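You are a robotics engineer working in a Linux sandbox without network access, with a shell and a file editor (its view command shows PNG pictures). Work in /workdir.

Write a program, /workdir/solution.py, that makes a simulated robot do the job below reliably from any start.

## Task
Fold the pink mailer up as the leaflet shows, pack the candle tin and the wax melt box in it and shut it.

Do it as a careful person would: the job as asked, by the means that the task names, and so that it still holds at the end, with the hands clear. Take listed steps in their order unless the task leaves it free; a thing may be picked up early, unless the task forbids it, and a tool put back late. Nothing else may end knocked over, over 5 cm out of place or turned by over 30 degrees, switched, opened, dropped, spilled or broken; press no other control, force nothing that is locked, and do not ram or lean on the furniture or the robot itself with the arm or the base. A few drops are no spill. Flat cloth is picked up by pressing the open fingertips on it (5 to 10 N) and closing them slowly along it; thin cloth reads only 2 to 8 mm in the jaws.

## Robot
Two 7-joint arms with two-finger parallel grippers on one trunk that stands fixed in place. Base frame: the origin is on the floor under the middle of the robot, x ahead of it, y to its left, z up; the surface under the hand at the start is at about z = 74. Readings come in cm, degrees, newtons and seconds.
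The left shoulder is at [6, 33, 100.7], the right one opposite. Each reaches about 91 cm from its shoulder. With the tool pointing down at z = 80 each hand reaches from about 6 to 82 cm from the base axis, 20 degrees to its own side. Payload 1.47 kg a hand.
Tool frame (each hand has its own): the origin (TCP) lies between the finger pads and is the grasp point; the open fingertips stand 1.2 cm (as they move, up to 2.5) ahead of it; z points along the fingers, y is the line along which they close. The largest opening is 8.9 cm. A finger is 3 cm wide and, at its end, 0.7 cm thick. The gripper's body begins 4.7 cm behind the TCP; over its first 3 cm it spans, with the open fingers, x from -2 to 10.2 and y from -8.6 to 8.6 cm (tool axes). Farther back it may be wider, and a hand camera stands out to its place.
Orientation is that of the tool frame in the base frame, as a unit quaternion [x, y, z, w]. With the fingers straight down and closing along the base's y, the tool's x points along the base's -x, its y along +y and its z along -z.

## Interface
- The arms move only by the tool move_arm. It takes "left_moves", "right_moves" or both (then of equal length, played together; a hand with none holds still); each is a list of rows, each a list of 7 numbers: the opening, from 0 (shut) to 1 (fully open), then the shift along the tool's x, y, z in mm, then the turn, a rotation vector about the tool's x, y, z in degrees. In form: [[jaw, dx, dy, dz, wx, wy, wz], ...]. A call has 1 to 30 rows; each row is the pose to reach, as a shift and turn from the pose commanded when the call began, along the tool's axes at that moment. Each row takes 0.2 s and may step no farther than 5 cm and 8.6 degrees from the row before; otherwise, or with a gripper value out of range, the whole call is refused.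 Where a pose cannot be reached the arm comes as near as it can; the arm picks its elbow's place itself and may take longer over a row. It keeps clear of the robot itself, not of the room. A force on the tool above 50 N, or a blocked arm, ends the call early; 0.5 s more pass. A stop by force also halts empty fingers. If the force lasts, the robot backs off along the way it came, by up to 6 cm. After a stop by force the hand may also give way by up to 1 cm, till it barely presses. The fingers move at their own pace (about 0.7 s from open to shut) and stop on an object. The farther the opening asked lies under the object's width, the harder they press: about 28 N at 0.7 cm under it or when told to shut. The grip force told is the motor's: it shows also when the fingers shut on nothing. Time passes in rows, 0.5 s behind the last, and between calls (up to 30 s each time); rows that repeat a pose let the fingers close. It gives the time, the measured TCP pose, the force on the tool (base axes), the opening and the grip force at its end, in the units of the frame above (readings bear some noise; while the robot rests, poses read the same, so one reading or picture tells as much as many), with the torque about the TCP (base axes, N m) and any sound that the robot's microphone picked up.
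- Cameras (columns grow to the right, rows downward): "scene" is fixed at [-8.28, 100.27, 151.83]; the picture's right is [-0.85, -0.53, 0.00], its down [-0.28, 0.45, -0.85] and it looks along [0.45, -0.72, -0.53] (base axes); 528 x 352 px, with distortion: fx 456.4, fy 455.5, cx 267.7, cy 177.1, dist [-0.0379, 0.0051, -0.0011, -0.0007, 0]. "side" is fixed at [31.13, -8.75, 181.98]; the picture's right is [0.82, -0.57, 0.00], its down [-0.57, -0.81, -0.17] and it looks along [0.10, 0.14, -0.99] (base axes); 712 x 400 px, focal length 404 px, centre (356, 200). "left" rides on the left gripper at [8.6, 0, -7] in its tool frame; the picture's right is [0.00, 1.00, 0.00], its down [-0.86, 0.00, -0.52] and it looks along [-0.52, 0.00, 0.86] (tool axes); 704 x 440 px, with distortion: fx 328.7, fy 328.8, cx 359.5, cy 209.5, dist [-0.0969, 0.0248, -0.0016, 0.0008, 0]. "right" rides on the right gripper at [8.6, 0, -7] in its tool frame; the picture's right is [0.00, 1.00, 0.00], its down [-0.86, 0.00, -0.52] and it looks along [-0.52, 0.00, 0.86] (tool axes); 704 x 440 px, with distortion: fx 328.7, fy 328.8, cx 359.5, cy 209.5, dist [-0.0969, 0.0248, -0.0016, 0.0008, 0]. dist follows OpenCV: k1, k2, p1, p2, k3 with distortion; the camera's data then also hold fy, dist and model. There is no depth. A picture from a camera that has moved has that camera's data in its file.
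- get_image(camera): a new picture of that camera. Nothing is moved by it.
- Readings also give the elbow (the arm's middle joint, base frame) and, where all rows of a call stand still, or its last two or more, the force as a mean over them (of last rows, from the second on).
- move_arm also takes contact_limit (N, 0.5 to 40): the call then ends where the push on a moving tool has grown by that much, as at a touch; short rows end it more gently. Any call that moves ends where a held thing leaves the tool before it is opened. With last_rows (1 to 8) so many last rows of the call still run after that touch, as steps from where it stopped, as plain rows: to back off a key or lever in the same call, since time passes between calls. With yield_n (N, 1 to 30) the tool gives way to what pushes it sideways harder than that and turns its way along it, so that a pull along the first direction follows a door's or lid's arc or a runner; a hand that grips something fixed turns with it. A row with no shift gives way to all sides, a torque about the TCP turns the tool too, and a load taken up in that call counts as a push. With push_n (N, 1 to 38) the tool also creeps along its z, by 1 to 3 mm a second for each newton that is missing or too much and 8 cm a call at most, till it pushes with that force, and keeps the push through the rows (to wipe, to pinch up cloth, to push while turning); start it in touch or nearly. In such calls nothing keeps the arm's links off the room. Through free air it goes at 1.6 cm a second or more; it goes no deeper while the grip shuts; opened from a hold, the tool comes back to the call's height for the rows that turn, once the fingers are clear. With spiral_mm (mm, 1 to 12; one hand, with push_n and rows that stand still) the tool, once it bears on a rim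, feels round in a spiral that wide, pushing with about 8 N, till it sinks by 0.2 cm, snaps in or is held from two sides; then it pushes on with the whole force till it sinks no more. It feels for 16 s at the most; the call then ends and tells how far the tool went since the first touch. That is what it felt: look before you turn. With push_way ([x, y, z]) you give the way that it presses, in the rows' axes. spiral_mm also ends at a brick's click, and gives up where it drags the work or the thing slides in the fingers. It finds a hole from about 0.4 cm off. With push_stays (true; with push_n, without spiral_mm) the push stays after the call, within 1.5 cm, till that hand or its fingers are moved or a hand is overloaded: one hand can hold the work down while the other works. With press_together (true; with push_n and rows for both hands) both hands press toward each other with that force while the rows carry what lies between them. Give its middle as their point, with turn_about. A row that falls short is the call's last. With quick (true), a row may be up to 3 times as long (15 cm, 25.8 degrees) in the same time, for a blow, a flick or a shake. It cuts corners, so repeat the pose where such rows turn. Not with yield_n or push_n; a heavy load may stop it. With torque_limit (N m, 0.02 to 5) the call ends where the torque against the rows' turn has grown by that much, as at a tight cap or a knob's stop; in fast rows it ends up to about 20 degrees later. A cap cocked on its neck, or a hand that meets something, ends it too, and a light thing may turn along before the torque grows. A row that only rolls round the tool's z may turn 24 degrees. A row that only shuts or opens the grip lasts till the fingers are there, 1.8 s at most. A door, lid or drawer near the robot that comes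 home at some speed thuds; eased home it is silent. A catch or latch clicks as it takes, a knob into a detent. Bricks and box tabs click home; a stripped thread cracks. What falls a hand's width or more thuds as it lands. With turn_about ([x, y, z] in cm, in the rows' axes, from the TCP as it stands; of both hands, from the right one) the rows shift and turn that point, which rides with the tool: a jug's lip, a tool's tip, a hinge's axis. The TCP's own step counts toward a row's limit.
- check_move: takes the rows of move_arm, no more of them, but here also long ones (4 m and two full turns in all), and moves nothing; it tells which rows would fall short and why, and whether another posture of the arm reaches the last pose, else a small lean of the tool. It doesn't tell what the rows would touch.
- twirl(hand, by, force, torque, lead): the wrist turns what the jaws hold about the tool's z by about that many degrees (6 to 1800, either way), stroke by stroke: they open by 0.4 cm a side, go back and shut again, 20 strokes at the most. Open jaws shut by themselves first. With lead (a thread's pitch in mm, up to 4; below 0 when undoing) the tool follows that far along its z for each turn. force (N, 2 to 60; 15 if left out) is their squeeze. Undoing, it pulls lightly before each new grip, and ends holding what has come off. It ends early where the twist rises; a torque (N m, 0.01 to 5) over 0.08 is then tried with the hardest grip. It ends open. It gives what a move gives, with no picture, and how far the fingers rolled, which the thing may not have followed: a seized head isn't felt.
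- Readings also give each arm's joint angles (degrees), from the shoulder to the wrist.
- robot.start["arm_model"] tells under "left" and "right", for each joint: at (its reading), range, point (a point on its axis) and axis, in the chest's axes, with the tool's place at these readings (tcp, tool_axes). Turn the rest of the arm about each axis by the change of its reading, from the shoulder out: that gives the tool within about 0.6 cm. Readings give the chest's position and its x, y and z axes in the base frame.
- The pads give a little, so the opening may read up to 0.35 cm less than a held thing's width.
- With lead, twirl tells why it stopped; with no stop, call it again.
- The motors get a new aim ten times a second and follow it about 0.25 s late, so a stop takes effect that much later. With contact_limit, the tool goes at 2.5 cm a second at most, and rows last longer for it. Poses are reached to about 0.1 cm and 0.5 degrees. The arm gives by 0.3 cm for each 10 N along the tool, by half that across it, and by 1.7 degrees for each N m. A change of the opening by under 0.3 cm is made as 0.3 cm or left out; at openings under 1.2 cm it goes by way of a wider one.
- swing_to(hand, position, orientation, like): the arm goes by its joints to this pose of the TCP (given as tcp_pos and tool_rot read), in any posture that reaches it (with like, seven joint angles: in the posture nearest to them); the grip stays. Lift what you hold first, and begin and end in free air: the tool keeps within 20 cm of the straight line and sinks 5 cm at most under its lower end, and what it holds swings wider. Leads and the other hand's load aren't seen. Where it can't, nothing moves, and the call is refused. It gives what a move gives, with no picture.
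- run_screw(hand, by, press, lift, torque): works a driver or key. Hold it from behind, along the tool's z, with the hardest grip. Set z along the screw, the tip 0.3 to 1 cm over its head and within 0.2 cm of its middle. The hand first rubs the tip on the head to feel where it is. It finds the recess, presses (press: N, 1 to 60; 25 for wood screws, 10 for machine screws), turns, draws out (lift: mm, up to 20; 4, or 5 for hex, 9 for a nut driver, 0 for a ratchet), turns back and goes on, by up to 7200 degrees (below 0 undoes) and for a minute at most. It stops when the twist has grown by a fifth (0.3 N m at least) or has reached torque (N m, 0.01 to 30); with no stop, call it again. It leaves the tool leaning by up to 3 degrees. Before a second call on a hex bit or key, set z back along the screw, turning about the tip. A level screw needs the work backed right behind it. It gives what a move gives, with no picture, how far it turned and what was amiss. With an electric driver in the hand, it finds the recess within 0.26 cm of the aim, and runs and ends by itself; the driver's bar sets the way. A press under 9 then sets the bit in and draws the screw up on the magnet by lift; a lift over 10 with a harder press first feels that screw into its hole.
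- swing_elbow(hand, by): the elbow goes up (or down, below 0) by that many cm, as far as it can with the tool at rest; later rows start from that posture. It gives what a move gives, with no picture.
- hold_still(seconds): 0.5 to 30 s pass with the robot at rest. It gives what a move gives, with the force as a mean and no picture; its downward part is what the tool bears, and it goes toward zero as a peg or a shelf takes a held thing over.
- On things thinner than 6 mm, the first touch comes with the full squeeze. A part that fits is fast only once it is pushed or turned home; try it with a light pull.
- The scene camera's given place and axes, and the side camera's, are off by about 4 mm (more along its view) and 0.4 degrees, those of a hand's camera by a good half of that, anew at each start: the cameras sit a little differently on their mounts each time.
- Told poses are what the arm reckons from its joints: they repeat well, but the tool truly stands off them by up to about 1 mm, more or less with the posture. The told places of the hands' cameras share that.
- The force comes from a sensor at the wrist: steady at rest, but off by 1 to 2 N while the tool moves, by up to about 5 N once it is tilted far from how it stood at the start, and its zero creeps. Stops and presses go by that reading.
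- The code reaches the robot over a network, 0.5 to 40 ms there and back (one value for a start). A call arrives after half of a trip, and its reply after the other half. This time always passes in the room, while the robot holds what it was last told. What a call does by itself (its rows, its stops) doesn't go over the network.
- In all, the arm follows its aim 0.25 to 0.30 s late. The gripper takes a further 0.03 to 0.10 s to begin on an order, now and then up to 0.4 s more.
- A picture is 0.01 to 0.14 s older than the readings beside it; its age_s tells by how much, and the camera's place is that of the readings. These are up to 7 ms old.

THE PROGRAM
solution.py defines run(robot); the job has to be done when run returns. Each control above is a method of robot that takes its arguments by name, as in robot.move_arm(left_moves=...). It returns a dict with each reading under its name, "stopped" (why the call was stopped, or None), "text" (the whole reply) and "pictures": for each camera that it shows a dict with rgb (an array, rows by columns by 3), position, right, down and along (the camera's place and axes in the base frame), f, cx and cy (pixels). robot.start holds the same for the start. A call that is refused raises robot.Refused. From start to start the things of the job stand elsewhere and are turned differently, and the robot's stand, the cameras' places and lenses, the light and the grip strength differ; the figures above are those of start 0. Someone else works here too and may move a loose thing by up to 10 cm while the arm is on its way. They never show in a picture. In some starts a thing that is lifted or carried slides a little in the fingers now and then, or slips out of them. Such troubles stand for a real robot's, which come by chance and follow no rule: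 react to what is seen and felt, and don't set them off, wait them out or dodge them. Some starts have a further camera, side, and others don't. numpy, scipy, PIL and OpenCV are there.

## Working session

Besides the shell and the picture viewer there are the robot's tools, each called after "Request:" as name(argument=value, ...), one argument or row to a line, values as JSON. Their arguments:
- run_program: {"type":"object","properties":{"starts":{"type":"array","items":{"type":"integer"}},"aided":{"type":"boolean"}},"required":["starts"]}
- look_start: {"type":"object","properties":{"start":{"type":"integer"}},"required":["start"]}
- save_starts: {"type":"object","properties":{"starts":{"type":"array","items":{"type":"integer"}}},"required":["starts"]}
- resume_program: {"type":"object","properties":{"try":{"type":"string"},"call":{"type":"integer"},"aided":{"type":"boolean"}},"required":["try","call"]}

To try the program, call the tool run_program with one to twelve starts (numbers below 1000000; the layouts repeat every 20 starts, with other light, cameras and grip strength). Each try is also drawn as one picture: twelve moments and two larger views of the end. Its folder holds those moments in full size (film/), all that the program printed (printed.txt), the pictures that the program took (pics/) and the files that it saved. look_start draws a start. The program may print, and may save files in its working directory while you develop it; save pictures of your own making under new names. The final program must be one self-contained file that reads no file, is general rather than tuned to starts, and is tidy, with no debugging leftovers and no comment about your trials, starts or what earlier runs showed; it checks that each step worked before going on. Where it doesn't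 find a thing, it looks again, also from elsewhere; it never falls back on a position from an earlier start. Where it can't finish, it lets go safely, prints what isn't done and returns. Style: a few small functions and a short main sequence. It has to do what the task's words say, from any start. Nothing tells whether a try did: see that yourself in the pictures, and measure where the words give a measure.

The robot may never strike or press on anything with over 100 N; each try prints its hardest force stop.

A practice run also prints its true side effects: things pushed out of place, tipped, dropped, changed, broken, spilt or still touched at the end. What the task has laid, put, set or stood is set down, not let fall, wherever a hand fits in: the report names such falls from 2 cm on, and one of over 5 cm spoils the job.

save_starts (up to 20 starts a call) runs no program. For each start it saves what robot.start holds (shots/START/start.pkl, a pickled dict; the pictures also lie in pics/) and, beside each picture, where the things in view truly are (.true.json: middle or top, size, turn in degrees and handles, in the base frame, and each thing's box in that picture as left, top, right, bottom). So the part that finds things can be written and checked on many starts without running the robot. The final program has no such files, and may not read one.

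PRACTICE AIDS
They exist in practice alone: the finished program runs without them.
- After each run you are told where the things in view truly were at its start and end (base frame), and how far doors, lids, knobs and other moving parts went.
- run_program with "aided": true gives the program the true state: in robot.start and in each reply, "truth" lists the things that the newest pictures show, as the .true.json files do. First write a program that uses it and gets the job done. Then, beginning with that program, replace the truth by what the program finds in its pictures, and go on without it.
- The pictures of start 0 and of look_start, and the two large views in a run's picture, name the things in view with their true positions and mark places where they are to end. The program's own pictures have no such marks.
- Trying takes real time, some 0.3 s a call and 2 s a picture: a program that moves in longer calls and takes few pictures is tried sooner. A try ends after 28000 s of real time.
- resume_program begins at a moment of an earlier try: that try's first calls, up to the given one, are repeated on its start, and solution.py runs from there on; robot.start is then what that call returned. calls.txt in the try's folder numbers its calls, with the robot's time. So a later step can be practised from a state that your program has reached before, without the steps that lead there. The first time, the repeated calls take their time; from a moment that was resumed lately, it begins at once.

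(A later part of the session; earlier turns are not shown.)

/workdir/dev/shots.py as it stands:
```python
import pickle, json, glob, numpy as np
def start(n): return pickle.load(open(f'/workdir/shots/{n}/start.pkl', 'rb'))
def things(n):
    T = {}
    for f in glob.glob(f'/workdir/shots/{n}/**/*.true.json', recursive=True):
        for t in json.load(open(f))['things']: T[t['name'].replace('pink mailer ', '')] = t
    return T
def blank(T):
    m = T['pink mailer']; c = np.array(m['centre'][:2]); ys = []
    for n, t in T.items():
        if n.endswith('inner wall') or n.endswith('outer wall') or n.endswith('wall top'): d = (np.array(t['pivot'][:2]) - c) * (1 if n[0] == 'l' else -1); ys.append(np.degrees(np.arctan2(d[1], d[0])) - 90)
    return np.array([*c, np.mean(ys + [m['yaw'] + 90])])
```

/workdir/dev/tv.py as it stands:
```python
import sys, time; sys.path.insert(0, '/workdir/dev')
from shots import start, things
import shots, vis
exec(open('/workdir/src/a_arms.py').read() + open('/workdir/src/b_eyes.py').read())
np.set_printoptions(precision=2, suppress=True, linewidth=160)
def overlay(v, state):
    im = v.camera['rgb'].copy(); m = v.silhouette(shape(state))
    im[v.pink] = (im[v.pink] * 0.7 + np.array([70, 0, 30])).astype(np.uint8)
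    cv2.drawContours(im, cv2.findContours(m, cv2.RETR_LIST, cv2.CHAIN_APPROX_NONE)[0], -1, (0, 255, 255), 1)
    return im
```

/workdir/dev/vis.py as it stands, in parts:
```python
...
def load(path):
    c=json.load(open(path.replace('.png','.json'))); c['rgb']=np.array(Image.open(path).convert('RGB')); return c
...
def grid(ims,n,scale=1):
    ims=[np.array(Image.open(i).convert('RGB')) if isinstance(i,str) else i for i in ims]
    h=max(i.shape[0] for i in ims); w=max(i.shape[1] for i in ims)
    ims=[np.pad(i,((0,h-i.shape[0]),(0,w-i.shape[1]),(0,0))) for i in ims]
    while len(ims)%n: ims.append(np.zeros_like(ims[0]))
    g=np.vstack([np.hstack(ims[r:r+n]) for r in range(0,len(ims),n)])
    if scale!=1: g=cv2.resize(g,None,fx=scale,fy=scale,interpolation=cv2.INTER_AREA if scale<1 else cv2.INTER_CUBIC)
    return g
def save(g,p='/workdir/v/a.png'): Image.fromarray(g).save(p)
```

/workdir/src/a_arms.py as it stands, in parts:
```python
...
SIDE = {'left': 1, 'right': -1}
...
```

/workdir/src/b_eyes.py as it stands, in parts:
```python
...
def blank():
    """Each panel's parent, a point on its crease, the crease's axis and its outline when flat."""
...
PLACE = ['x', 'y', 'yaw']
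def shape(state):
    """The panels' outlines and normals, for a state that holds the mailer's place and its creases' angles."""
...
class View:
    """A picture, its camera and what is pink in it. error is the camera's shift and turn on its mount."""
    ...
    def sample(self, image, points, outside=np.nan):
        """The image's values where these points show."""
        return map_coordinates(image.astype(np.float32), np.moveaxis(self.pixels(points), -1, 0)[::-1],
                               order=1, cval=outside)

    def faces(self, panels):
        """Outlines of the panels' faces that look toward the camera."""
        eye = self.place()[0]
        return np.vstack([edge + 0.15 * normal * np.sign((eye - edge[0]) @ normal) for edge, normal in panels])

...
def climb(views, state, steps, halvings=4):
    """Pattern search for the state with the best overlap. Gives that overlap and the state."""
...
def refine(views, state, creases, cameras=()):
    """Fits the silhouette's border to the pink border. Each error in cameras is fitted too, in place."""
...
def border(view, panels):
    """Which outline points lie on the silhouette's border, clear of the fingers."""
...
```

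Request:
run_program(
  starts=[1,3,11,15,17,18],
  aided=true,
)

```text
start 1: the program ran to its end; ended at 12 s after 11 calls; force stops 0; side effects: none; picture: runs/054_start1/film.png
truly, at the start (base frame, cm): pink mailer middle [37.1, 20.9, 74.1], turned -58.0 degrees; candle tin middle [31.9, -3.4, 75.3], turned -163.0 degrees; pink mailer inside top [37.5, 21.1, 74.3], turned -58.0 degrees; wax melt box middle [61.8, 5.3, 75.0], turned -104.0 degrees; pink mailer left lid wing middle [46.7, 39.5, 74.1], turned to 0.0 degrees (shut 90.0, open 0.0); pink mailer lid middle [52.4, 30.4, 74.1], turned to -0.0 degrees (shut 90.0, open 0.0); pink mailer left back ear middle [38.7, 35.4, 74.1], turned to 0.0 degrees (shut 90.0, open 0.0); pink mailer tuck flap middle [59.7, 34.9, 74.1], turned to -0.0 degrees (shut 90.0, open 0.0); pink mailer right inner wall middle [47.8, 3.6, 74.1], turned to 0.0 degrees (shut 90.0, open 0.0); pink mailer right wall top middle [45.9, 6.8, 74.1], turned to 0.0 degrees (shut 90.0, open 0.0); pink mailer back wall middle [44.9, 25.7, 74.1], turned to -0.0 degrees (shut 90.0, open 0.0); pink mailer right front ear middle [35.6, 6.4, 74.1], turned to -0.0 degrees (shut 90.0, open 0.0); pink mailer right outer wall middle [43.9, 10.0, 74.1], turned to -0.0 degrees (shut 90.0, open 0.0); red pillar candle middle [35.9, -29.0, 77.5], turned 90.0 degrees; pink mailer left outer wall middle [30.4, 31.7, 74.1], turned to -0.0 degrees (shut 90.0, open 0.0); pink mailer left wall top middle [28.4, 35.0, 74.1], turned to 0.0 degrees (shut 90.0, open 0.0)
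truly, at the end (base frame, cm): pink mailer middle [37.1, 20.9, 74.1], turned -58.0 degrees; candle tin middle [31.9, -3.4, 75.3], turned -163.0 degrees; pink mailer inside top [37.5, 21.1, 74.3], turned -58.0 degrees; wax melt box middle [61.8, 5.3, 75.0], turned -104.0 degrees; pink mailer left wall top middle [28.4, 35.0, 74.1], turned to 0.0 degrees (shut 90.0, open 0.0); pink mailer left outer wall middle [30.4, 31.7, 74.1], turned to -0.0 degrees (shut 90.0, open 0.0); pink mailer left inner wall middle [26.4, 38.1, 74.1], turned to 0.0 degrees (shut 90.0, open 0.0); pink mailer left back ear middle [38.7, 35.4, 74.1], turned to 0.0 degrees (shut 90.0, open 0.0); pink mailer right front ear middle [35.6, 6.4, 74.1], turned to -0.0 degrees (shut 90.0, open 0.0); pink mailer right inner wall middle [47.8, 3.6, 74.1], turned to 0.0 degrees (shut 90.0, open 0.0); pink mailer left front ear middle [23.4, 25.9, 74.1], turned to -0.0 degrees (shut 90.0, open 0.0); pink mailer right wall top middle [45.9, 6.8, 74.1], turned to 0.0 degrees (shut 90.0, open 0.0); pink mailer right outer wall middle [43.9, 10.0, 74.1], turned to -0.0 degrees (shut 90.0, open 0.0); pink mailer left lid wing middle [46.7, 39.5, 74.1], turned to 0.0 degrees (shut 90.0, open 0.0); pink mailer back wall middle [44.9, 25.7, 74.1], turned to -0.0 degrees (shut 90.0, open 0.0); pink mailer front wall middle [29.4, 16.1, 74.1], turned to 0.0 degrees (shut 90.0, open 0.0)
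truly, parts that move: pink mailer left lid wing turns from 90 (shut) to 0 (open) degrees: 0 at the start, 0 to 0 on the way, 0 at the end; pink mailer lid turns from 90 (shut) to 0 (open) degrees: -0 at the start, -0 to -0 on the way, -0 at the end; pink mailer left back ear turns from 90 (shut) to 0 (open) degrees: 0 at the start, 0 to 0 on the way, 0 at the end; pink mailer tuck flap turns from 90 (shut) to 0 (open) degrees: -0 at the start, -0 to -0 on the way, -0 at the end; pink mailer right inner wall turns from 90 (shut) to 0 (open) degrees: 0 at the start, 0 to 0 on the way, 0 at the end; pink mailer right wall top turns from 90 (shut) to 0 (open) degrees: 0 at the start, 0 to 0 on the way, 0 at the end; pink mailer back wall turns from 90 (shut) to 0 (open) degrees: -0 at the start, -0 to -0 on the way, -0 at the end; pink mailer right front ear turns from 90 (shut) to 0 (open) degrees: -0 at the start, -0 to -0 on the way, -0 at the end
6.8 [2.5, -46.2, -13.8, 149.1, 2.0, 75.8, -147.6]
8.0 [49.9, -12.1, -12.3, 126.0, 9.1, 60.5, -126.2]
8.8 [2.4, -46.2, -13.9, 148.9, 1.9, 76.0, -147.7] [49.9, -12.1, -12.3, 125.9, 9.2, 60.7, -126.4]
10.6 [-29.4, -45.2, 10.1, 148.2, 19.2, 80.0, -46.0] [38.4, -11.7, -1.8, 125.7, 12.0, 61.3, -8.6]
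12.4 [-60.3, -53.8, 30.6, 146.3, 34.4, 90.8, 55.5] [26.7, -12.0, 9.0, 125.7, 14.5, 61.6, 109.2]

start 3: the program ran to its end; ended at 9 s after 11 calls; force stops 0; side effects: none; picture: runs/054_start3/film.png
truly, at the start (base frame, cm): pink mailer middle [33.7, 13.7, 74.1], turned -107.0 degrees; candle tin middle [28.4, -18.3, 75.3], turned -98.0 degrees; pink mailer inside top [34.1, 13.5, 74.3], turned -107.0 degrees; wax melt box middle [37.5, -13.2, 75.0], turned -47.0 degrees; lantern roof middle [54.9, -38.0, 76.7], turned -90.0 degrees; pink mailer left back ear middle [45.6, 22.1, 74.1], turned to 0.0 degrees (shut 90.0, open 0.0); pink mailer left lid wing middle [54.1, 18.9, 74.1], turned to 0.0 degrees (shut 90.0, open 0.0); pink mailer back wall middle [42.5, 11.1, 74.1], turned to -0.0 degrees (shut 90.0, open 0.0); pink mailer lid middle [51.0, 8.5, 74.1], turned to -0.0 degrees (shut 90.0, open 0.0); pink mailer left outer wall middle [37.4, 25.9, 74.1], turned to -0.0 degrees (shut 90.0, open 0.0); pink mailer left wall top middle [38.5, 29.6, 74.1], turned to 0.0 degrees (shut 90.0, open 0.0); grooved post middle [43.7, -44.0, 80.8], turned -90.0 degrees; pink mailer left inner wall middle [39.5, 33.1, 74.1], turned to 0.0 degrees (shut 90.0, open 0.0); pink mailer tuck flap middle [59.3, 6.1, 74.1], turned to -0.0 degrees (shut 90.0, open 0.0); grooved post middle [39.2, -44.0, 80.8], turned -90.0 degrees; leaflet middle [78.1, 19.1, 87.3], turned -90.0 degrees
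truly, at the end (base frame, cm): pink mailer middle [33.7, 13.7, 74.1], turned -107.0 degrees; candle tin middle [28.4, -18.3, 75.3], turned -98.0 degrees; pink mailer inside top [34.1, 13.5, 74.3], turned -107.0 degrees; wax melt box middle [37.5, -13.2, 75.0], turned -47.0 degrees; pink mailer left inner wall middle [39.5, 33.1, 74.1], turned to 0.0 degrees (shut 90.0, open 0.0); pink mailer right inner wall middle [28.0, -5.8, 74.1], turned to 0.0 degrees (shut 90.0, open 0.0); pink mailer right wall top middle [29.0, -2.2, 74.1], turned to 0.0 degrees (shut 90.0, open 0.0); pink mailer left wall top middle [38.5, 29.6, 74.1], turned to 0.0 degrees (shut 90.0, open 0.0); pink mailer right outer wall middle [30.1, 1.4, 74.1], turned to -0.0 degrees (shut 90.0, open 0.0); pink mailer left outer wall middle [37.4, 25.9, 74.1], turned to -0.0 degrees (shut 90.0, open 0.0); pink mailer right back ear middle [39.1, 0.1, 74.1], turned to 0.0 degrees (shut 90.0, open 0.0); pink mailer left front ear middle [28.4, 27.2, 74.1], turned to -0.0 degrees (shut 90.0, open 0.0); pink mailer left back ear middle [45.6, 22.1, 74.1], turned to 0.0 degrees (shut 90.0, open 0.0); pink mailer right front ear middle [21.9, 5.2, 74.1], turned to -0.0 degrees (shut 90.0, open 0.0); pink mailer right lid wing middle [48.0, -1.8, 74.1], turned to 0.0 degrees (shut 90.0, open 0.0); pink mailer back wall middle [42.5, 11.1, 74.1], turned to -0.0 degrees (shut 90.0, open 0.0)
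truly, parts that move: pink mailer left back ear turns from 90 (shut) to 0 (open) degrees: 0 at the start, 0 to 0 on the way, 0 at the end; pink mailer left lid wing turns from 90 (shut) to 0 (open) degrees: 0 at the start, 0 to 0 on the way, 0 at the end; pink mailer back wall turns from 90 (shut) to 0 (open) degrees: -0 at the start, -0 to -0 on the way, -0 at the end; pink mailer lid turns from 90 (shut) to 0 (open) degrees: -0 at the start, -0 to -0 on the way, -0 at the end; pink mailer left outer wall turns from 90 (shut) to 0 (open) degrees: -0 at the start, -0 to -0 on the way, -0 at the end; pink mailer left wall top turns from 90 (shut) to 0 (open) degrees: 0 at the start, 0 to 0 on the way, 0 at the end; pink mailer left inner wall turns from 90 (shut) to 0 (open) degrees: 0 at the start, 0 to 0 on the way, 0 at the end; pink mailer tuck flap turns from 90 (shut) to 0 (open) degrees: -0 at the start, -0 to -0 on the way, -0 at the end
2.2 [29.4, -32.4, -32.0, 137.1, -4.8, 73.0, -156.7]
4.8 [44.1, -27.6, -0.7, 140.4, 8.0, 57.5, -100.4]
5.5 [29.4, -32.5, -32.0, 137.0, -4.8, 73.2, -156.7] [43.9, -27.2, -0.9, 140.1, 8.1, 57.9, -100.5]
7.3 [4.3, -27.4, -11.3, 136.9, 6.5, 73.4, -47.4] [21.1, -28.5, 18.9, 139.4, 19.5, 60.3, 10.3]
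9.1 [-17.7, -26.8, 7.3, 136.5, 14.8, 75.2, 64.7] [-2.5, -35.3, 37.6, 138.4, 32.8, 66.2, 119.3]

start 11: the program ran to its end; ended at 13 s after 11 calls; force stops 0; side effects: none; picture: runs/054_start11/film.png
truly, at the start (base frame, cm): pink mailer middle [36.4, 23.0, 74.1], turned -70.0 degrees; candle tin middle [57.9, 8.4, 75.3], turned 80.0 degrees; pink mailer inside top [36.7, 23.1, 74.3], turned -70.0 degrees; wax melt box middle [51.4, -16.0, 75.0], turned 52.0 degrees; pink mailer left lid wing middle [49.7, 39.2, 74.1], turned to 0.0 degrees (shut 90.0, open 0.0); pink mailer left back ear middle [40.9, 36.8, 74.1], turned to 0.0 degrees (shut 90.0, open 0.0); pink mailer lid middle [53.4, 29.1, 74.1], turned to -0.0 degrees (shut 90.0, open 0.0); pink mailer back wall middle [44.9, 26.1, 74.1], turned to -0.0 degrees (shut 90.0, open 0.0); pink mailer tuck flap middle [61.4, 31.9, 74.1], turned to -0.0 degrees (shut 90.0, open 0.0); pink mailer left outer wall middle [32.1, 35.0, 74.1], turned to -0.0 degrees (shut 90.0, open 0.0); pink mailer left wall top middle [30.8, 38.6, 74.1], turned to 0.0 degrees (shut 90.0, open 0.0); pink mailer left inner wall middle [29.5, 42.1, 74.1], turned to 0.0 degrees (shut 90.0, open 0.0); pink mailer right inner wall middle [43.2, 3.9, 74.1], turned to 0.0 degrees (shut 90.0, open 0.0); pink mailer right lid wing middle [57.0, 18.9, 74.1], turned to 0.0 degrees (shut 90.0, open 0.0); pink mailer right wall top middle [41.9, 7.4, 74.1], turned to 0.0 degrees (shut 90.0, open 0.0); pink mailer right back ear middle [48.7, 15.2, 74.1], turned to 0.0 degrees (shut 90.0, open 0.0)
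truly, at the end (base frame, cm): pink mailer middle [36.4, 23.0, 74.1], turned -70.0 degrees; candle tin middle [57.9, 8.4, 75.3], turned 80.0 degrees; pink mailer inside top [36.7, 23.1, 74.3], turned -70.0 degrees; wax melt box middle [51.4, -16.0, 75.0], turned 52.0 degrees; pink mailer left outer wall middle [32.1, 35.0, 74.1], turned to -0.0 degrees (shut 90.0, open 0.0); pink mailer left wall top middle [30.8, 38.6, 74.1], turned to 0.0 degrees (shut 90.0, open 0.0); pink mailer left inner wall middle [29.5, 42.1, 74.1], turned to 0.0 degrees (shut 90.0, open 0.0); pink mailer left front ear middle [24.0, 30.8, 74.1], turned to -0.0 degrees (shut 90.0, open 0.0); pink mailer right inner wall middle [43.2, 3.9, 74.1], turned to 0.0 degrees (shut 90.0, open 0.0); pink mailer left back ear middle [40.9, 36.8, 74.1], turned to 0.0 degrees (shut 90.0, open 0.0); pink mailer right wall top middle [41.9, 7.4, 74.1], turned to 0.0 degrees (shut 90.0, open 0.0); pink mailer right front ear middle [31.8, 9.1, 74.1], turned to -0.0 degrees (shut 90.0, open 0.0); pink mailer right outer wall middle [40.7, 10.9, 74.1], turned to -0.0 degrees (shut 90.0, open 0.0); pink mailer front wall middle [27.8, 19.9, 74.1], turned to 0.0 degrees (shut 90.0, open 0.0); pink mailer back wall middle [44.9, 26.1, 74.1], turned to -0.0 degrees (shut 90.0, open 0.0); pink mailer left lid wing middle [49.7, 39.2, 74.1], turned to 0.0 degrees (shut 90.0, open 0.0)
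truly, parts that move: pink mailer left lid wing turns from 90 (shut) to 0 (open) degrees: 0 at the start, 0 to 0 on the way, 0 at the end; pink mailer left back ear turns from 90 (shut) to 0 (open) degrees: 0 at the start, 0 to 0 on the way, 0 at the end; pink mailer lid turns from 90 (shut) to 0 (open) degrees: -0 at the start, -0 to -0 on the way, -0 at the end; pink mailer back wall turns from 90 (shut) to 0 (open) degrees: -0 at the start, -0 to -0 on the way, -0 at the end; pink mailer tuck flap turns from 90 (shut) to 0 (open) degrees: -0 at the start, -0 to -0 on the way, -0 at the end; pink mailer left outer wall turns from 90 (shut) to 0 (open) degrees: -0 at the start, -0 to -0 on the way, -0 at the end; pink mailer left wall top turns from 90 (shut) to 0 (open) degrees: 0 at the start, 0 to 0 on the way, 0 at the end; pink mailer left inner wall turns from 90 (shut) to 0 (open) degrees: 0 at the start, 0 to 0 on the way, 0 at the end
7.0 [2.5, -46.2, -14.0, 149.1, 2.0, 76.1, -147.9]
8.3 [50.1, -12.3, -12.4, 126.2, 9.2, 60.5, -126.5]
9.0 [2.4, -46.7, -14.1, 149.3, 2.1, 75.9, -148.0] [50.0, -12.2, -12.4, 126.0, 9.2, 60.6, -126.6]
11.0 [-29.5, -45.8, 10.0, 148.5, 19.3, 79.9, -46.5] [37.7, -12.1, -0.9, 126.1, 12.1, 60.9, -8.3]
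13.0 [-60.8, -54.4, 30.6, 146.5, 34.8, 90.9, 55.3] [26.5, -11.8, 9.5, 125.5, 14.4, 61.8, 109.8]

start 15: the program ran to its end; ended at 9 s after 11 calls; force stops 0; side effects: none; picture: runs/054_start15/film.png
truly, at the start (base frame, cm): pink mailer middle [53.4, 21.4, 74.1], turned -86.0 degrees; candle tin middle [53.7, -14.2, 75.3], turned -74.0 degrees; pink mailer inside top [53.8, 21.4, 74.3], turned -86.0 degrees; wax melt box middle [66.3, -24.4, 75.0], turned 98.0 degrees; red pillar candle middle [50.9, -39.0, 77.5], turned 90.0 degrees; pink mailer front wall middle [44.4, 20.7, 74.1], turned to 0.0 degrees (shut 90.0, open 0.0); grooved post middle [59.2, -49.0, 80.8], turned -90.0 degrees; grooved post middle [63.7, -49.0, 80.8], turned -90.0 degrees; grooved post middle [54.7, -49.0, 80.8], turned -90.0 degrees; pink mailer left front ear middle [43.6, 32.2, 74.1], turned to -0.0 degrees (shut 90.0, open 0.0); pink mailer left outer wall middle [52.4, 34.2, 74.1], turned to -0.0 degrees (shut 90.0, open 0.0); grooved post middle [50.2, -49.0, 80.8], turned -90.0 degrees; lantern roof middle [74.9, -43.0, 76.7], turned -90.0 degrees; pink mailer left wall top middle [52.2, 37.9, 74.1], turned to 0.0 degrees (shut 90.0, open 0.0); pink mailer back wall middle [62.5, 22.1, 74.1], turned to -0.0 degrees (shut 90.0, open 0.0); pink mailer right front ear middle [45.4, 9.2, 74.1], turned to -0.0 degrees (shut 90.0, open 0.0)
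truly, at the end (base frame, cm): pink mailer middle [53.4, 21.4, 74.1], turned -86.0 degrees; candle tin middle [53.7, -14.2, 75.3], turned -74.0 degrees; pink mailer inside top [53.8, 21.4, 74.3], turned -86.0 degrees; wax melt box middle [66.3, -24.4, 75.0], turned 98.0 degrees; pink mailer left front ear middle [43.6, 32.2, 74.1], turned to -0.0 degrees (shut 90.0, open 0.0); pink mailer left wall top middle [52.2, 37.9, 74.1], turned to 0.0 degrees (shut 90.0, open 0.0); pink mailer left outer wall middle [52.4, 34.2, 74.1], turned to -0.0 degrees (shut 90.0, open 0.0); pink mailer right inner wall middle [55.0, 1.2, 74.1], turned to 0.0 degrees (shut 90.0, open 0.0); pink mailer left inner wall middle [51.9, 41.7, 74.1], turned to 0.0 degrees (shut 90.0, open 0.0); pink mailer right wall top middle [54.7, 4.9, 74.1], turned to 0.0 degrees (shut 90.0, open 0.0); pink mailer right front ear middle [45.4, 9.2, 74.1], turned to -0.0 degrees (shut 90.0, open 0.0); pink mailer right outer wall middle [54.4, 8.6, 74.1], turned to -0.0 degrees (shut 90.0, open 0.0); pink mailer front wall middle [44.4, 20.7, 74.1], turned to 0.0 degrees (shut 90.0, open 0.0); pink mailer left back ear middle [61.5, 33.6, 74.1], turned to 0.0 degrees (shut 90.0, open 0.0); pink mailer right back ear middle [63.2, 10.6, 74.1], turned to 0.0 degrees (shut 90.0, open 0.0); pink mailer back wall middle [62.5, 22.1, 74.1], turned to -0.0 degrees (shut 90.0, open 0.0)
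truly, parts that move: pink mailer front wall turns from 90 (shut) to 0 (open) degrees: 0 at the start, 0 to 0 on the way, 0 at the end; pink mailer left front ear turns from 90 (shut) to 0 (open) degrees: -0 at the start, -0 to -0 on the way, -0 at the end; pink mailer left outer wall turns from 90 (shut) to 0 (open) degrees: -0 at the start, -0 to -0 on the way, -0 at the end; pink mailer left wall top turns from 90 (shut) to 0 (open) degrees: 0 at the start, 0 to 0 on the way, 0 at the end; pink mailer back wall turns from 90 (shut) to 0 (open) degrees: -0 at the start, -0 to -0 on the way, -0 at the end; pink mailer right front ear turns from 90 (shut) to 0 (open) degrees: -0 at the start, -0 to -0 on the way, -0 at the end; pink mailer left inner wall turns from 90 (shut) to 0 (open) degrees: 0 at the start, 0 to 0 on the way, 0 at the end; pink mailer left back ear turns from 90 (shut) to 0 (open) degrees: 0 at the start, 0 to 0 on the way, 0 at the end
2.3 [14.5, -19.9, -22.6, 130.5, 4.6, 68.7, -154.6]
4.7 [24.0, -0.3, 7.1, 113.7, 12.4, 61.6, -128.6]
5.4 [14.5, -20.3, -22.7, 130.9, 4.7, 68.2, -154.5] [24.1, 0.0, 7.2, 113.2, 12.0, 62.0, -127.7]
7.2 [-2.5, -18.4, -7.9, 130.5, 10.3, 69.2, -39.5] [23.2, -0.1, 8.1, 113.4, 11.8, 61.8, -7.6]
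9.0 [-18.0, -18.0, 5.9, 130.0, 14.7, 70.5, 76.8] [22.3, -0.1, 8.9, 113.3, 11.8, 62.0, 112.7]

start 17: the program ran to its end; ended at 7 s after 11 calls; force stops 0; side effects: none; picture: runs/054_start17/film.png
truly, at the start (base frame, cm): pink mailer middle [41.7, 15.8, 74.1], turned -60.0 degrees; candle tin middle [46.8, -12.0, 75.3], turned 165.0 degrees; pink mailer inside top [42.1, 16.0, 74.3], turned -60.0 degrees; wax melt box middle [61.0, -11.0, 75.0], turned 42.0 degrees; pink mailer left outer wall middle [35.4, 26.9, 74.1], turned to -0.0 degrees (shut 90.0, open 0.0); pink mailer left back ear middle [43.8, 30.2, 74.1], turned to 0.0 degrees (shut 90.0, open 0.0); pink mailer back wall middle [49.6, 20.3, 74.1], turned to -0.0 degrees (shut 90.0, open 0.0); pink mailer right front ear middle [39.6, 1.3, 74.1], turned to -0.0 degrees (shut 90.0, open 0.0); pink mailer left wall top middle [33.5, 30.2, 74.1], turned to 0.0 degrees (shut 90.0, open 0.0); pink mailer left front ear middle [28.2, 21.4, 74.1], turned to -0.0 degrees (shut 90.0, open 0.0); pink mailer front wall middle [33.8, 11.3, 74.1], turned to 0.0 degrees (shut 90.0, open 0.0); pink mailer left inner wall middle [31.7, 33.4, 74.1], turned to 0.0 degrees (shut 90.0, open 0.0); pink mailer right inner wall middle [51.7, -1.9, 74.1], turned to 0.0 degrees (shut 90.0, open 0.0); pink mailer right wall top middle [49.9, 1.3, 74.1], turned to 0.0 degrees (shut 90.0, open 0.0); pink mailer left lid wing middle [52.1, 34.0, 74.1], turned to 0.0 degrees (shut 90.0, open 0.0); pink mailer lid middle [57.4, 24.7, 74.1], turned to -0.0 degrees (shut 90.0, open 0.0)
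truly, at the end (base frame, cm): pink mailer middle [41.7, 15.8, 74.1], turned -60.0 degrees; candle tin middle [46.8, -12.0, 75.3], turned 165.0 degrees; pink mailer inside top [42.1, 16.0, 74.3], turned -60.0 degrees; wax melt box middle [61.0, -11.0, 75.0], turned 42.0 degrees; pink mailer left inner wall middle [31.7, 33.4, 74.1], turned to 0.0 degrees (shut 90.0, open 0.0); pink mailer left wall top middle [33.5, 30.2, 74.1], turned to 0.0 degrees (shut 90.0, open 0.0); pink mailer right front ear middle [39.6, 1.3, 74.1], turned to -0.0 degrees (shut 90.0, open 0.0); pink mailer left outer wall middle [35.4, 26.9, 74.1], turned to -0.0 degrees (shut 90.0, open 0.0); pink mailer right wall top middle [49.9, 1.3, 74.1], turned to 0.0 degrees (shut 90.0, open 0.0); pink mailer right inner wall middle [51.7, -1.9, 74.1], turned to 0.0 degrees (shut 90.0, open 0.0); pink mailer left back ear middle [43.8, 30.2, 74.1], turned to 0.0 degrees (shut 90.0, open 0.0); pink mailer right outer wall middle [48.0, 4.6, 74.1], turned to -0.0 degrees (shut 90.0, open 0.0); pink mailer left front ear middle [28.2, 21.4, 74.1], turned to -0.0 degrees (shut 90.0, open 0.0); pink mailer left lid wing middle [52.1, 34.0, 74.1], turned to 0.0 degrees (shut 90.0, open 0.0); pink mailer front wall middle [33.8, 11.3, 74.1], turned to 0.0 degrees (shut 90.0, open 0.0); pink mailer right back ear middle [55.2, 10.2, 74.1], turned to 0.0 degrees (shut 90.0, open 0.0)
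truly, parts that move: pink mailer left outer wall turns from 90 (shut) to 0 (open) degrees: -0 at the start, -0 to -0 on the way, -0 at the end; pink mailer left back ear turns from 90 (shut) to 0 (open) degrees: 0 at the start, 0 to 0 on the way, 0 at the end; pink mailer back wall turns from 90 (shut) to 0 (open) degrees: -0 at the start, -0 to -0 on the way, -0 at the end; pink mailer right front ear turns from 90 (shut) to 0 (open) degrees: -0 at the start, -0 to -0 on the way, -0 at the end; pink mailer left wall top turns from 90 (shut) to 0 (open) degrees: 0 at the start, 0 to 0 on the way, 0 at the end; pink mailer left front ear turns from 90 (shut) to 0 (open) degrees: -0 at the start, -0 to -0 on the way, -0 at the end; pink mailer front wall turns from 90 (shut) to 0 (open) degrees: 0 at the start, 0 to 0 on the way, 0 at the end; pink mailer left inner wall turns from 90 (shut) to 0 (open) degrees: 0 at the start, 0 to 0 on the way, 0 at the end
1.6 [9.0, -36.7, -17.7, 143.4, 1.6, 70.9, -146.2]
2.9 [48.7, -4.9, -15.4, 118.4, 11.1, 62.0, -131.7]
3.7 [9.0, -36.4, -17.8, 143.0, 1.6, 71.3, -145.8] [48.8, -5.1, -15.2, 118.8, 11.0, 61.5, -131.0]
5.5 [-17.7, -34.4, 3.9, 142.7, 14.8, 73.4, -38.7] [41.9, -4.8, -8.7, 118.6, 11.8, 61.8, -11.7]
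7.4 [-43.2, -38.3, 24.1, 141.8, 26.5, 78.4, 69.6] [35.4, -4.9, -2.4, 118.7, 12.3, 61.7, 107.9]

start 18: the program ran to its end; ended at 13 s after 11 calls; force stops 0; side effects: none; picture: runs/054_start18/film.png
truly, at the start (base frame, cm): pink mailer middle [34.2, 26.0, 74.1], turned -95.0 degrees; candle tin middle [46.3, 1.1, 75.3], turned -3.0 degrees; pink mailer inside top [34.5, 26.0, 74.3], turned -95.0 degrees; wax melt box middle [31.0, -9.4, 75.0], turned -93.0 degrees; pink mailer right inner wall middle [32.4, 5.8, 74.1], turned to 0.0 degrees (shut 90.0, open 0.0); pink mailer left inner wall middle [35.9, 46.2, 74.1], turned to 0.0 degrees (shut 90.0, open 0.0); pink mailer left wall top middle [35.6, 42.5, 74.1], turned to 0.0 degrees (shut 90.0, open 0.0); pink mailer right back ear middle [42.1, 13.8, 74.1], turned to 0.0 degrees (shut 90.0, open 0.0); pink mailer right lid wing middle [51.2, 13.8, 74.1], turned to 0.0 degrees (shut 90.0, open 0.0); pink mailer right wall top middle [32.7, 9.5, 74.1], turned to 0.0 degrees (shut 90.0, open 0.0); pink mailer left back ear middle [44.1, 36.7, 74.1], turned to 0.0 degrees (shut 90.0, open 0.0); pink mailer left outer wall middle [35.2, 38.8, 74.1], turned to -0.0 degrees (shut 90.0, open 0.0); pink mailer right outer wall middle [33.1, 13.3, 74.1], turned to -0.0 degrees (shut 90.0, open 0.0); pink mailer left lid wing middle [53.0, 35.2, 74.1], turned to 0.0 degrees (shut 90.0, open 0.0); red pillar candle middle [35.9, -29.0, 77.5], turned 90.0 degrees; pink mailer left front ear middle [26.2, 38.2, 74.1], turned to -0.0 degrees (shut 90.0, open 0.0)
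truly, at the end (base frame, cm): pink mailer middle [34.2, 26.0, 74.1], turned -95.0 degrees; candle tin middle [46.3, 1.1, 75.3], turned -3.0 degrees; pink mailer inside top [34.5, 26.0, 74.3], turned -95.0 degrees; wax melt box middle [31.0, -9.4, 75.0], turned -93.0 degrees; pink mailer left outer wall middle [35.2, 38.8, 74.1], turned to -0.0 degrees (shut 90.0, open 0.0); pink mailer left wall top middle [35.6, 42.5, 74.1], turned to 0.0 degrees (shut 90.0, open 0.0); pink mailer left back ear middle [44.1, 36.7, 74.1], turned to 0.0 degrees (shut 90.0, open 0.0); pink mailer right inner wall middle [32.4, 5.8, 74.1], turned to 0.0 degrees (shut 90.0, open 0.0); pink mailer left inner wall middle [35.9, 46.2, 74.1], turned to 0.0 degrees (shut 90.0, open 0.0); pink mailer left front ear middle [26.2, 38.2, 74.1], turned to -0.0 degrees (shut 90.0, open 0.0); pink mailer back wall middle [43.2, 25.2, 74.1], turned to -0.0 degrees (shut 90.0, open 0.0); pink mailer right wall top middle [32.7, 9.5, 74.1], turned to 0.0 degrees (shut 90.0, open 0.0); pink mailer front wall middle [25.1, 26.8, 74.1], turned to -0.0 degrees (shut 90.0, open 0.0); pink mailer left lid wing middle [53.0, 35.2, 74.1], turned to 0.0 degrees (shut 90.0, open 0.0); pink mailer right outer wall middle [33.1, 13.3, 74.1], turned to -0.0 degrees (shut 90.0, open 0.0); pink mailer lid middle [52.1, 24.5, 74.1], turned to -0.0 degrees (shut 90.0, open 0.0)
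truly, parts that move: pink mailer right inner wall turns from 90 (shut) to 0 (open) degrees: 0 at the start, 0 to 0 on the way, 0 at the end; pink mailer left inner wall turns from 90 (shut) to 0 (open) degrees: 0 at the start, 0 to 0 on the way, 0 at the end; pink mailer left wall top turns from 90 (shut) to 0 (open) degrees: 0 at the start, 0 to 0 on the way, 0 at the end; pink mailer right back ear turns from 90 (shut) to 0 (open) degrees: 0 at the start, 0 to 0 on the way, 0 at the end; pink mailer right lid wing turns from 90 (shut) to 0 (open) degrees: 0 at the start, 0 to 0 on the way, 0 at the end; pink mailer right wall top turns from 90 (shut) to 0 (open) degrees: 0 at the start, 0 to 0 on the way, 0 at the end; pink mailer left back ear turns from 90 (shut) to 0 (open) degrees: 0 at the start, 0 to 0 on the way, 0 at the end; pink mailer left outer wall turns from 90 (shut) to 0 (open) degrees: -0 at the start, -0 to -0 on the way, -0 at the end
6.5 [27.3, -37.3, -33.3, 139.4, -7.9, 74.4, -152.9]
8.1 [43.9, -21.5, -0.6, 135.5, 9.1, 57.4, -105.8]
8.8 [27.2, -37.5, -33.2, 139.6, -7.9, 74.5, -152.8] [43.8, -21.4, -0.7, 135.3, 9.1, 57.6, -106.0]
10.7 [-0.1, -31.3, -11.6, 139.8, 5.7, 74.0, -46.2] [24.3, -22.5, 16.3, 135.2, 17.5, 59.0, 6.9]
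12.6 [-23.8, -30.6, 8.0, 139.2, 15.6, 76.3, 63.6] [3.6, -26.5, 34.1, 134.5, 26.9, 62.1, 119.4]
```

```bash
cd /workdir; ls runs | tail -6; ls -la --time-style=full-iso runs/05[4-9]*/views.pkl
```

```text
054_start1
054_start11
054_start15
054_start17
054_start18
054_start3
-rw-r--r-- 1 agent agent 5578687 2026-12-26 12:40:31.696905382 +0000 runs/054_start1/views.pkl
-rw-r--r-- 1 agent agent 5578687 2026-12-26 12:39:42.868903048 +0000 runs/054_start11/views.pkl
-rw-r--r-- 1 agent agent 5578687 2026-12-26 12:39:39.172902871 +0000 runs/054_start15/views.pkl
-rw-r--r-- 1 agent agent 5578687 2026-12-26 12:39:38.480902838 +0000 runs/054_start17/views.pkl
-rw-r--r-- 1 agent agent 5578687 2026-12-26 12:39:46.452903219 +0000 runs/054_start18/views.pkl
-rw-r--r-- 1 agent agent 5578687 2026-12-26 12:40:19.928904819 +0000 runs/054_start3/views.pkl
```

```bash
cd /workdir
python3 - <<'E'
exec(open('/workdir/dev/tv.py').read())
import pickle
for n in (1,3,11,15,17,18):
    P=pickle.load(open(f'runs/054_start{n}/views.pkl','rb')); b=shots.blank(things(n)); t=time.time()
    err={h:np.zeros(6) for h in SIDE}; V=[View(p,err[h]) for h,p in P]
    sc,s1=climb(V,dict(zip(PLACE,b+[2,2,5])),dict(x=4,y=4,yaw=8)); d=lambda s:np.array([s[k] for k in PLACE])-b
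    raw=refine(V[4:],s1,[])
    s2=refine(V,s1,[],list(err.values()))
    G=[v.sample(v.depth,v.faces(shape(s2))[border(v,shape(s2))],30) for v in V]
    print(n,'raw',d(raw),'cal',d(s2),'two',d(refine(V[4:],s1,[])),'L',d(refine(V[4:5],s1,[])),'R',d(refine(V[5:],s1,[])),err['left'],err['right'],np.percentile(np.concatenate(G),[10,50,90]),round(time.time()-t,1))
    if n==3: vis.save(vis.grid([overlay(v,s2) for v in V],2))
E
```

```text
1 raw [-0.22 -0.49  0.27] cal [-0.12 -0.18  0.19] two [-0.11 -0.21  0.2 ] L [-0.13 -0.14  0.12] R [-0.1  -0.27  0.28] [ 0.26 -0.08  0.33  0.01 -0.17 -0.22] [-0.2   0.12 -0.08 -0.17  0.    0.12] [-1.15 -0.18  0.66] 1.0
3 raw [-0.01 -0.05  0.53] cal [0.11 0.01 0.44] two [0.11 0.01 0.43] L [0.12 0.03 0.41] R [ 0.11 -0.03  0.45] [ 0.09  0.09 -0.37 -0.04  0.23 -0.04] [ 0.1   0.09 -0.04  0.02 -0.12 -0.06] [-0.84 -0.04  0.7 ] 1.2
11 raw [-0.11  0.15 -0.19] cal [-0.01  0.09 -0.2 ] two [-0.02  0.09 -0.23] L [-0.04  0.12 -0.24] R [ 0.    0.03 -0.21] [ 0.03 -0.1   0.99  0.2  -0.03 -0.01] [-0.12 -0.2  -0.22 -0.16  0.05  0.08] [-0.75 -0.13  0.64] 0.9
15 raw [ 0.23 -0.    0.55] cal [0.03 0.13 0.51] two [0.03 0.14 0.47] L [0.02 0.17 0.45] R [0.04 0.11 0.48] [-0.15 -0.1  -0.56  0.09  0.15 -0.28] [ 0.11 -0.16  0.37 -0.08  0.18 -0.14] [-0.6  -0.02  0.71] 0.9
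17 raw [0.32 0.18 0.52] cal [-0.   -0.03 -0.48] two [-0.02 -0.01 -0.49] L [-0.04  0.07 -0.55] R [ 0.01 -0.14 -0.38] [ 0.21 -0.12  0.12 -0.17 -0.81  0.85] [-0.01 -0.06 -0.36 -0.17 -0.13  0.52] [-1.24 -0.13  0.7 ] 0.9
18 raw [-0.31  0.15  0.06] cal [ 0.04  0.06 -0.2 ] two [ 0.05  0.07 -0.18] L [ 0.05  0.1  -0.15] R [ 0.02 -0.03 -0.2 ] [-0.01 -0.02  0.6  -0.21 -0.16  0.58] [-0.16 -0.15  0.14 -0.49 -0.28  0.35] [-0.88 -0.1   0.76] 0.9
```

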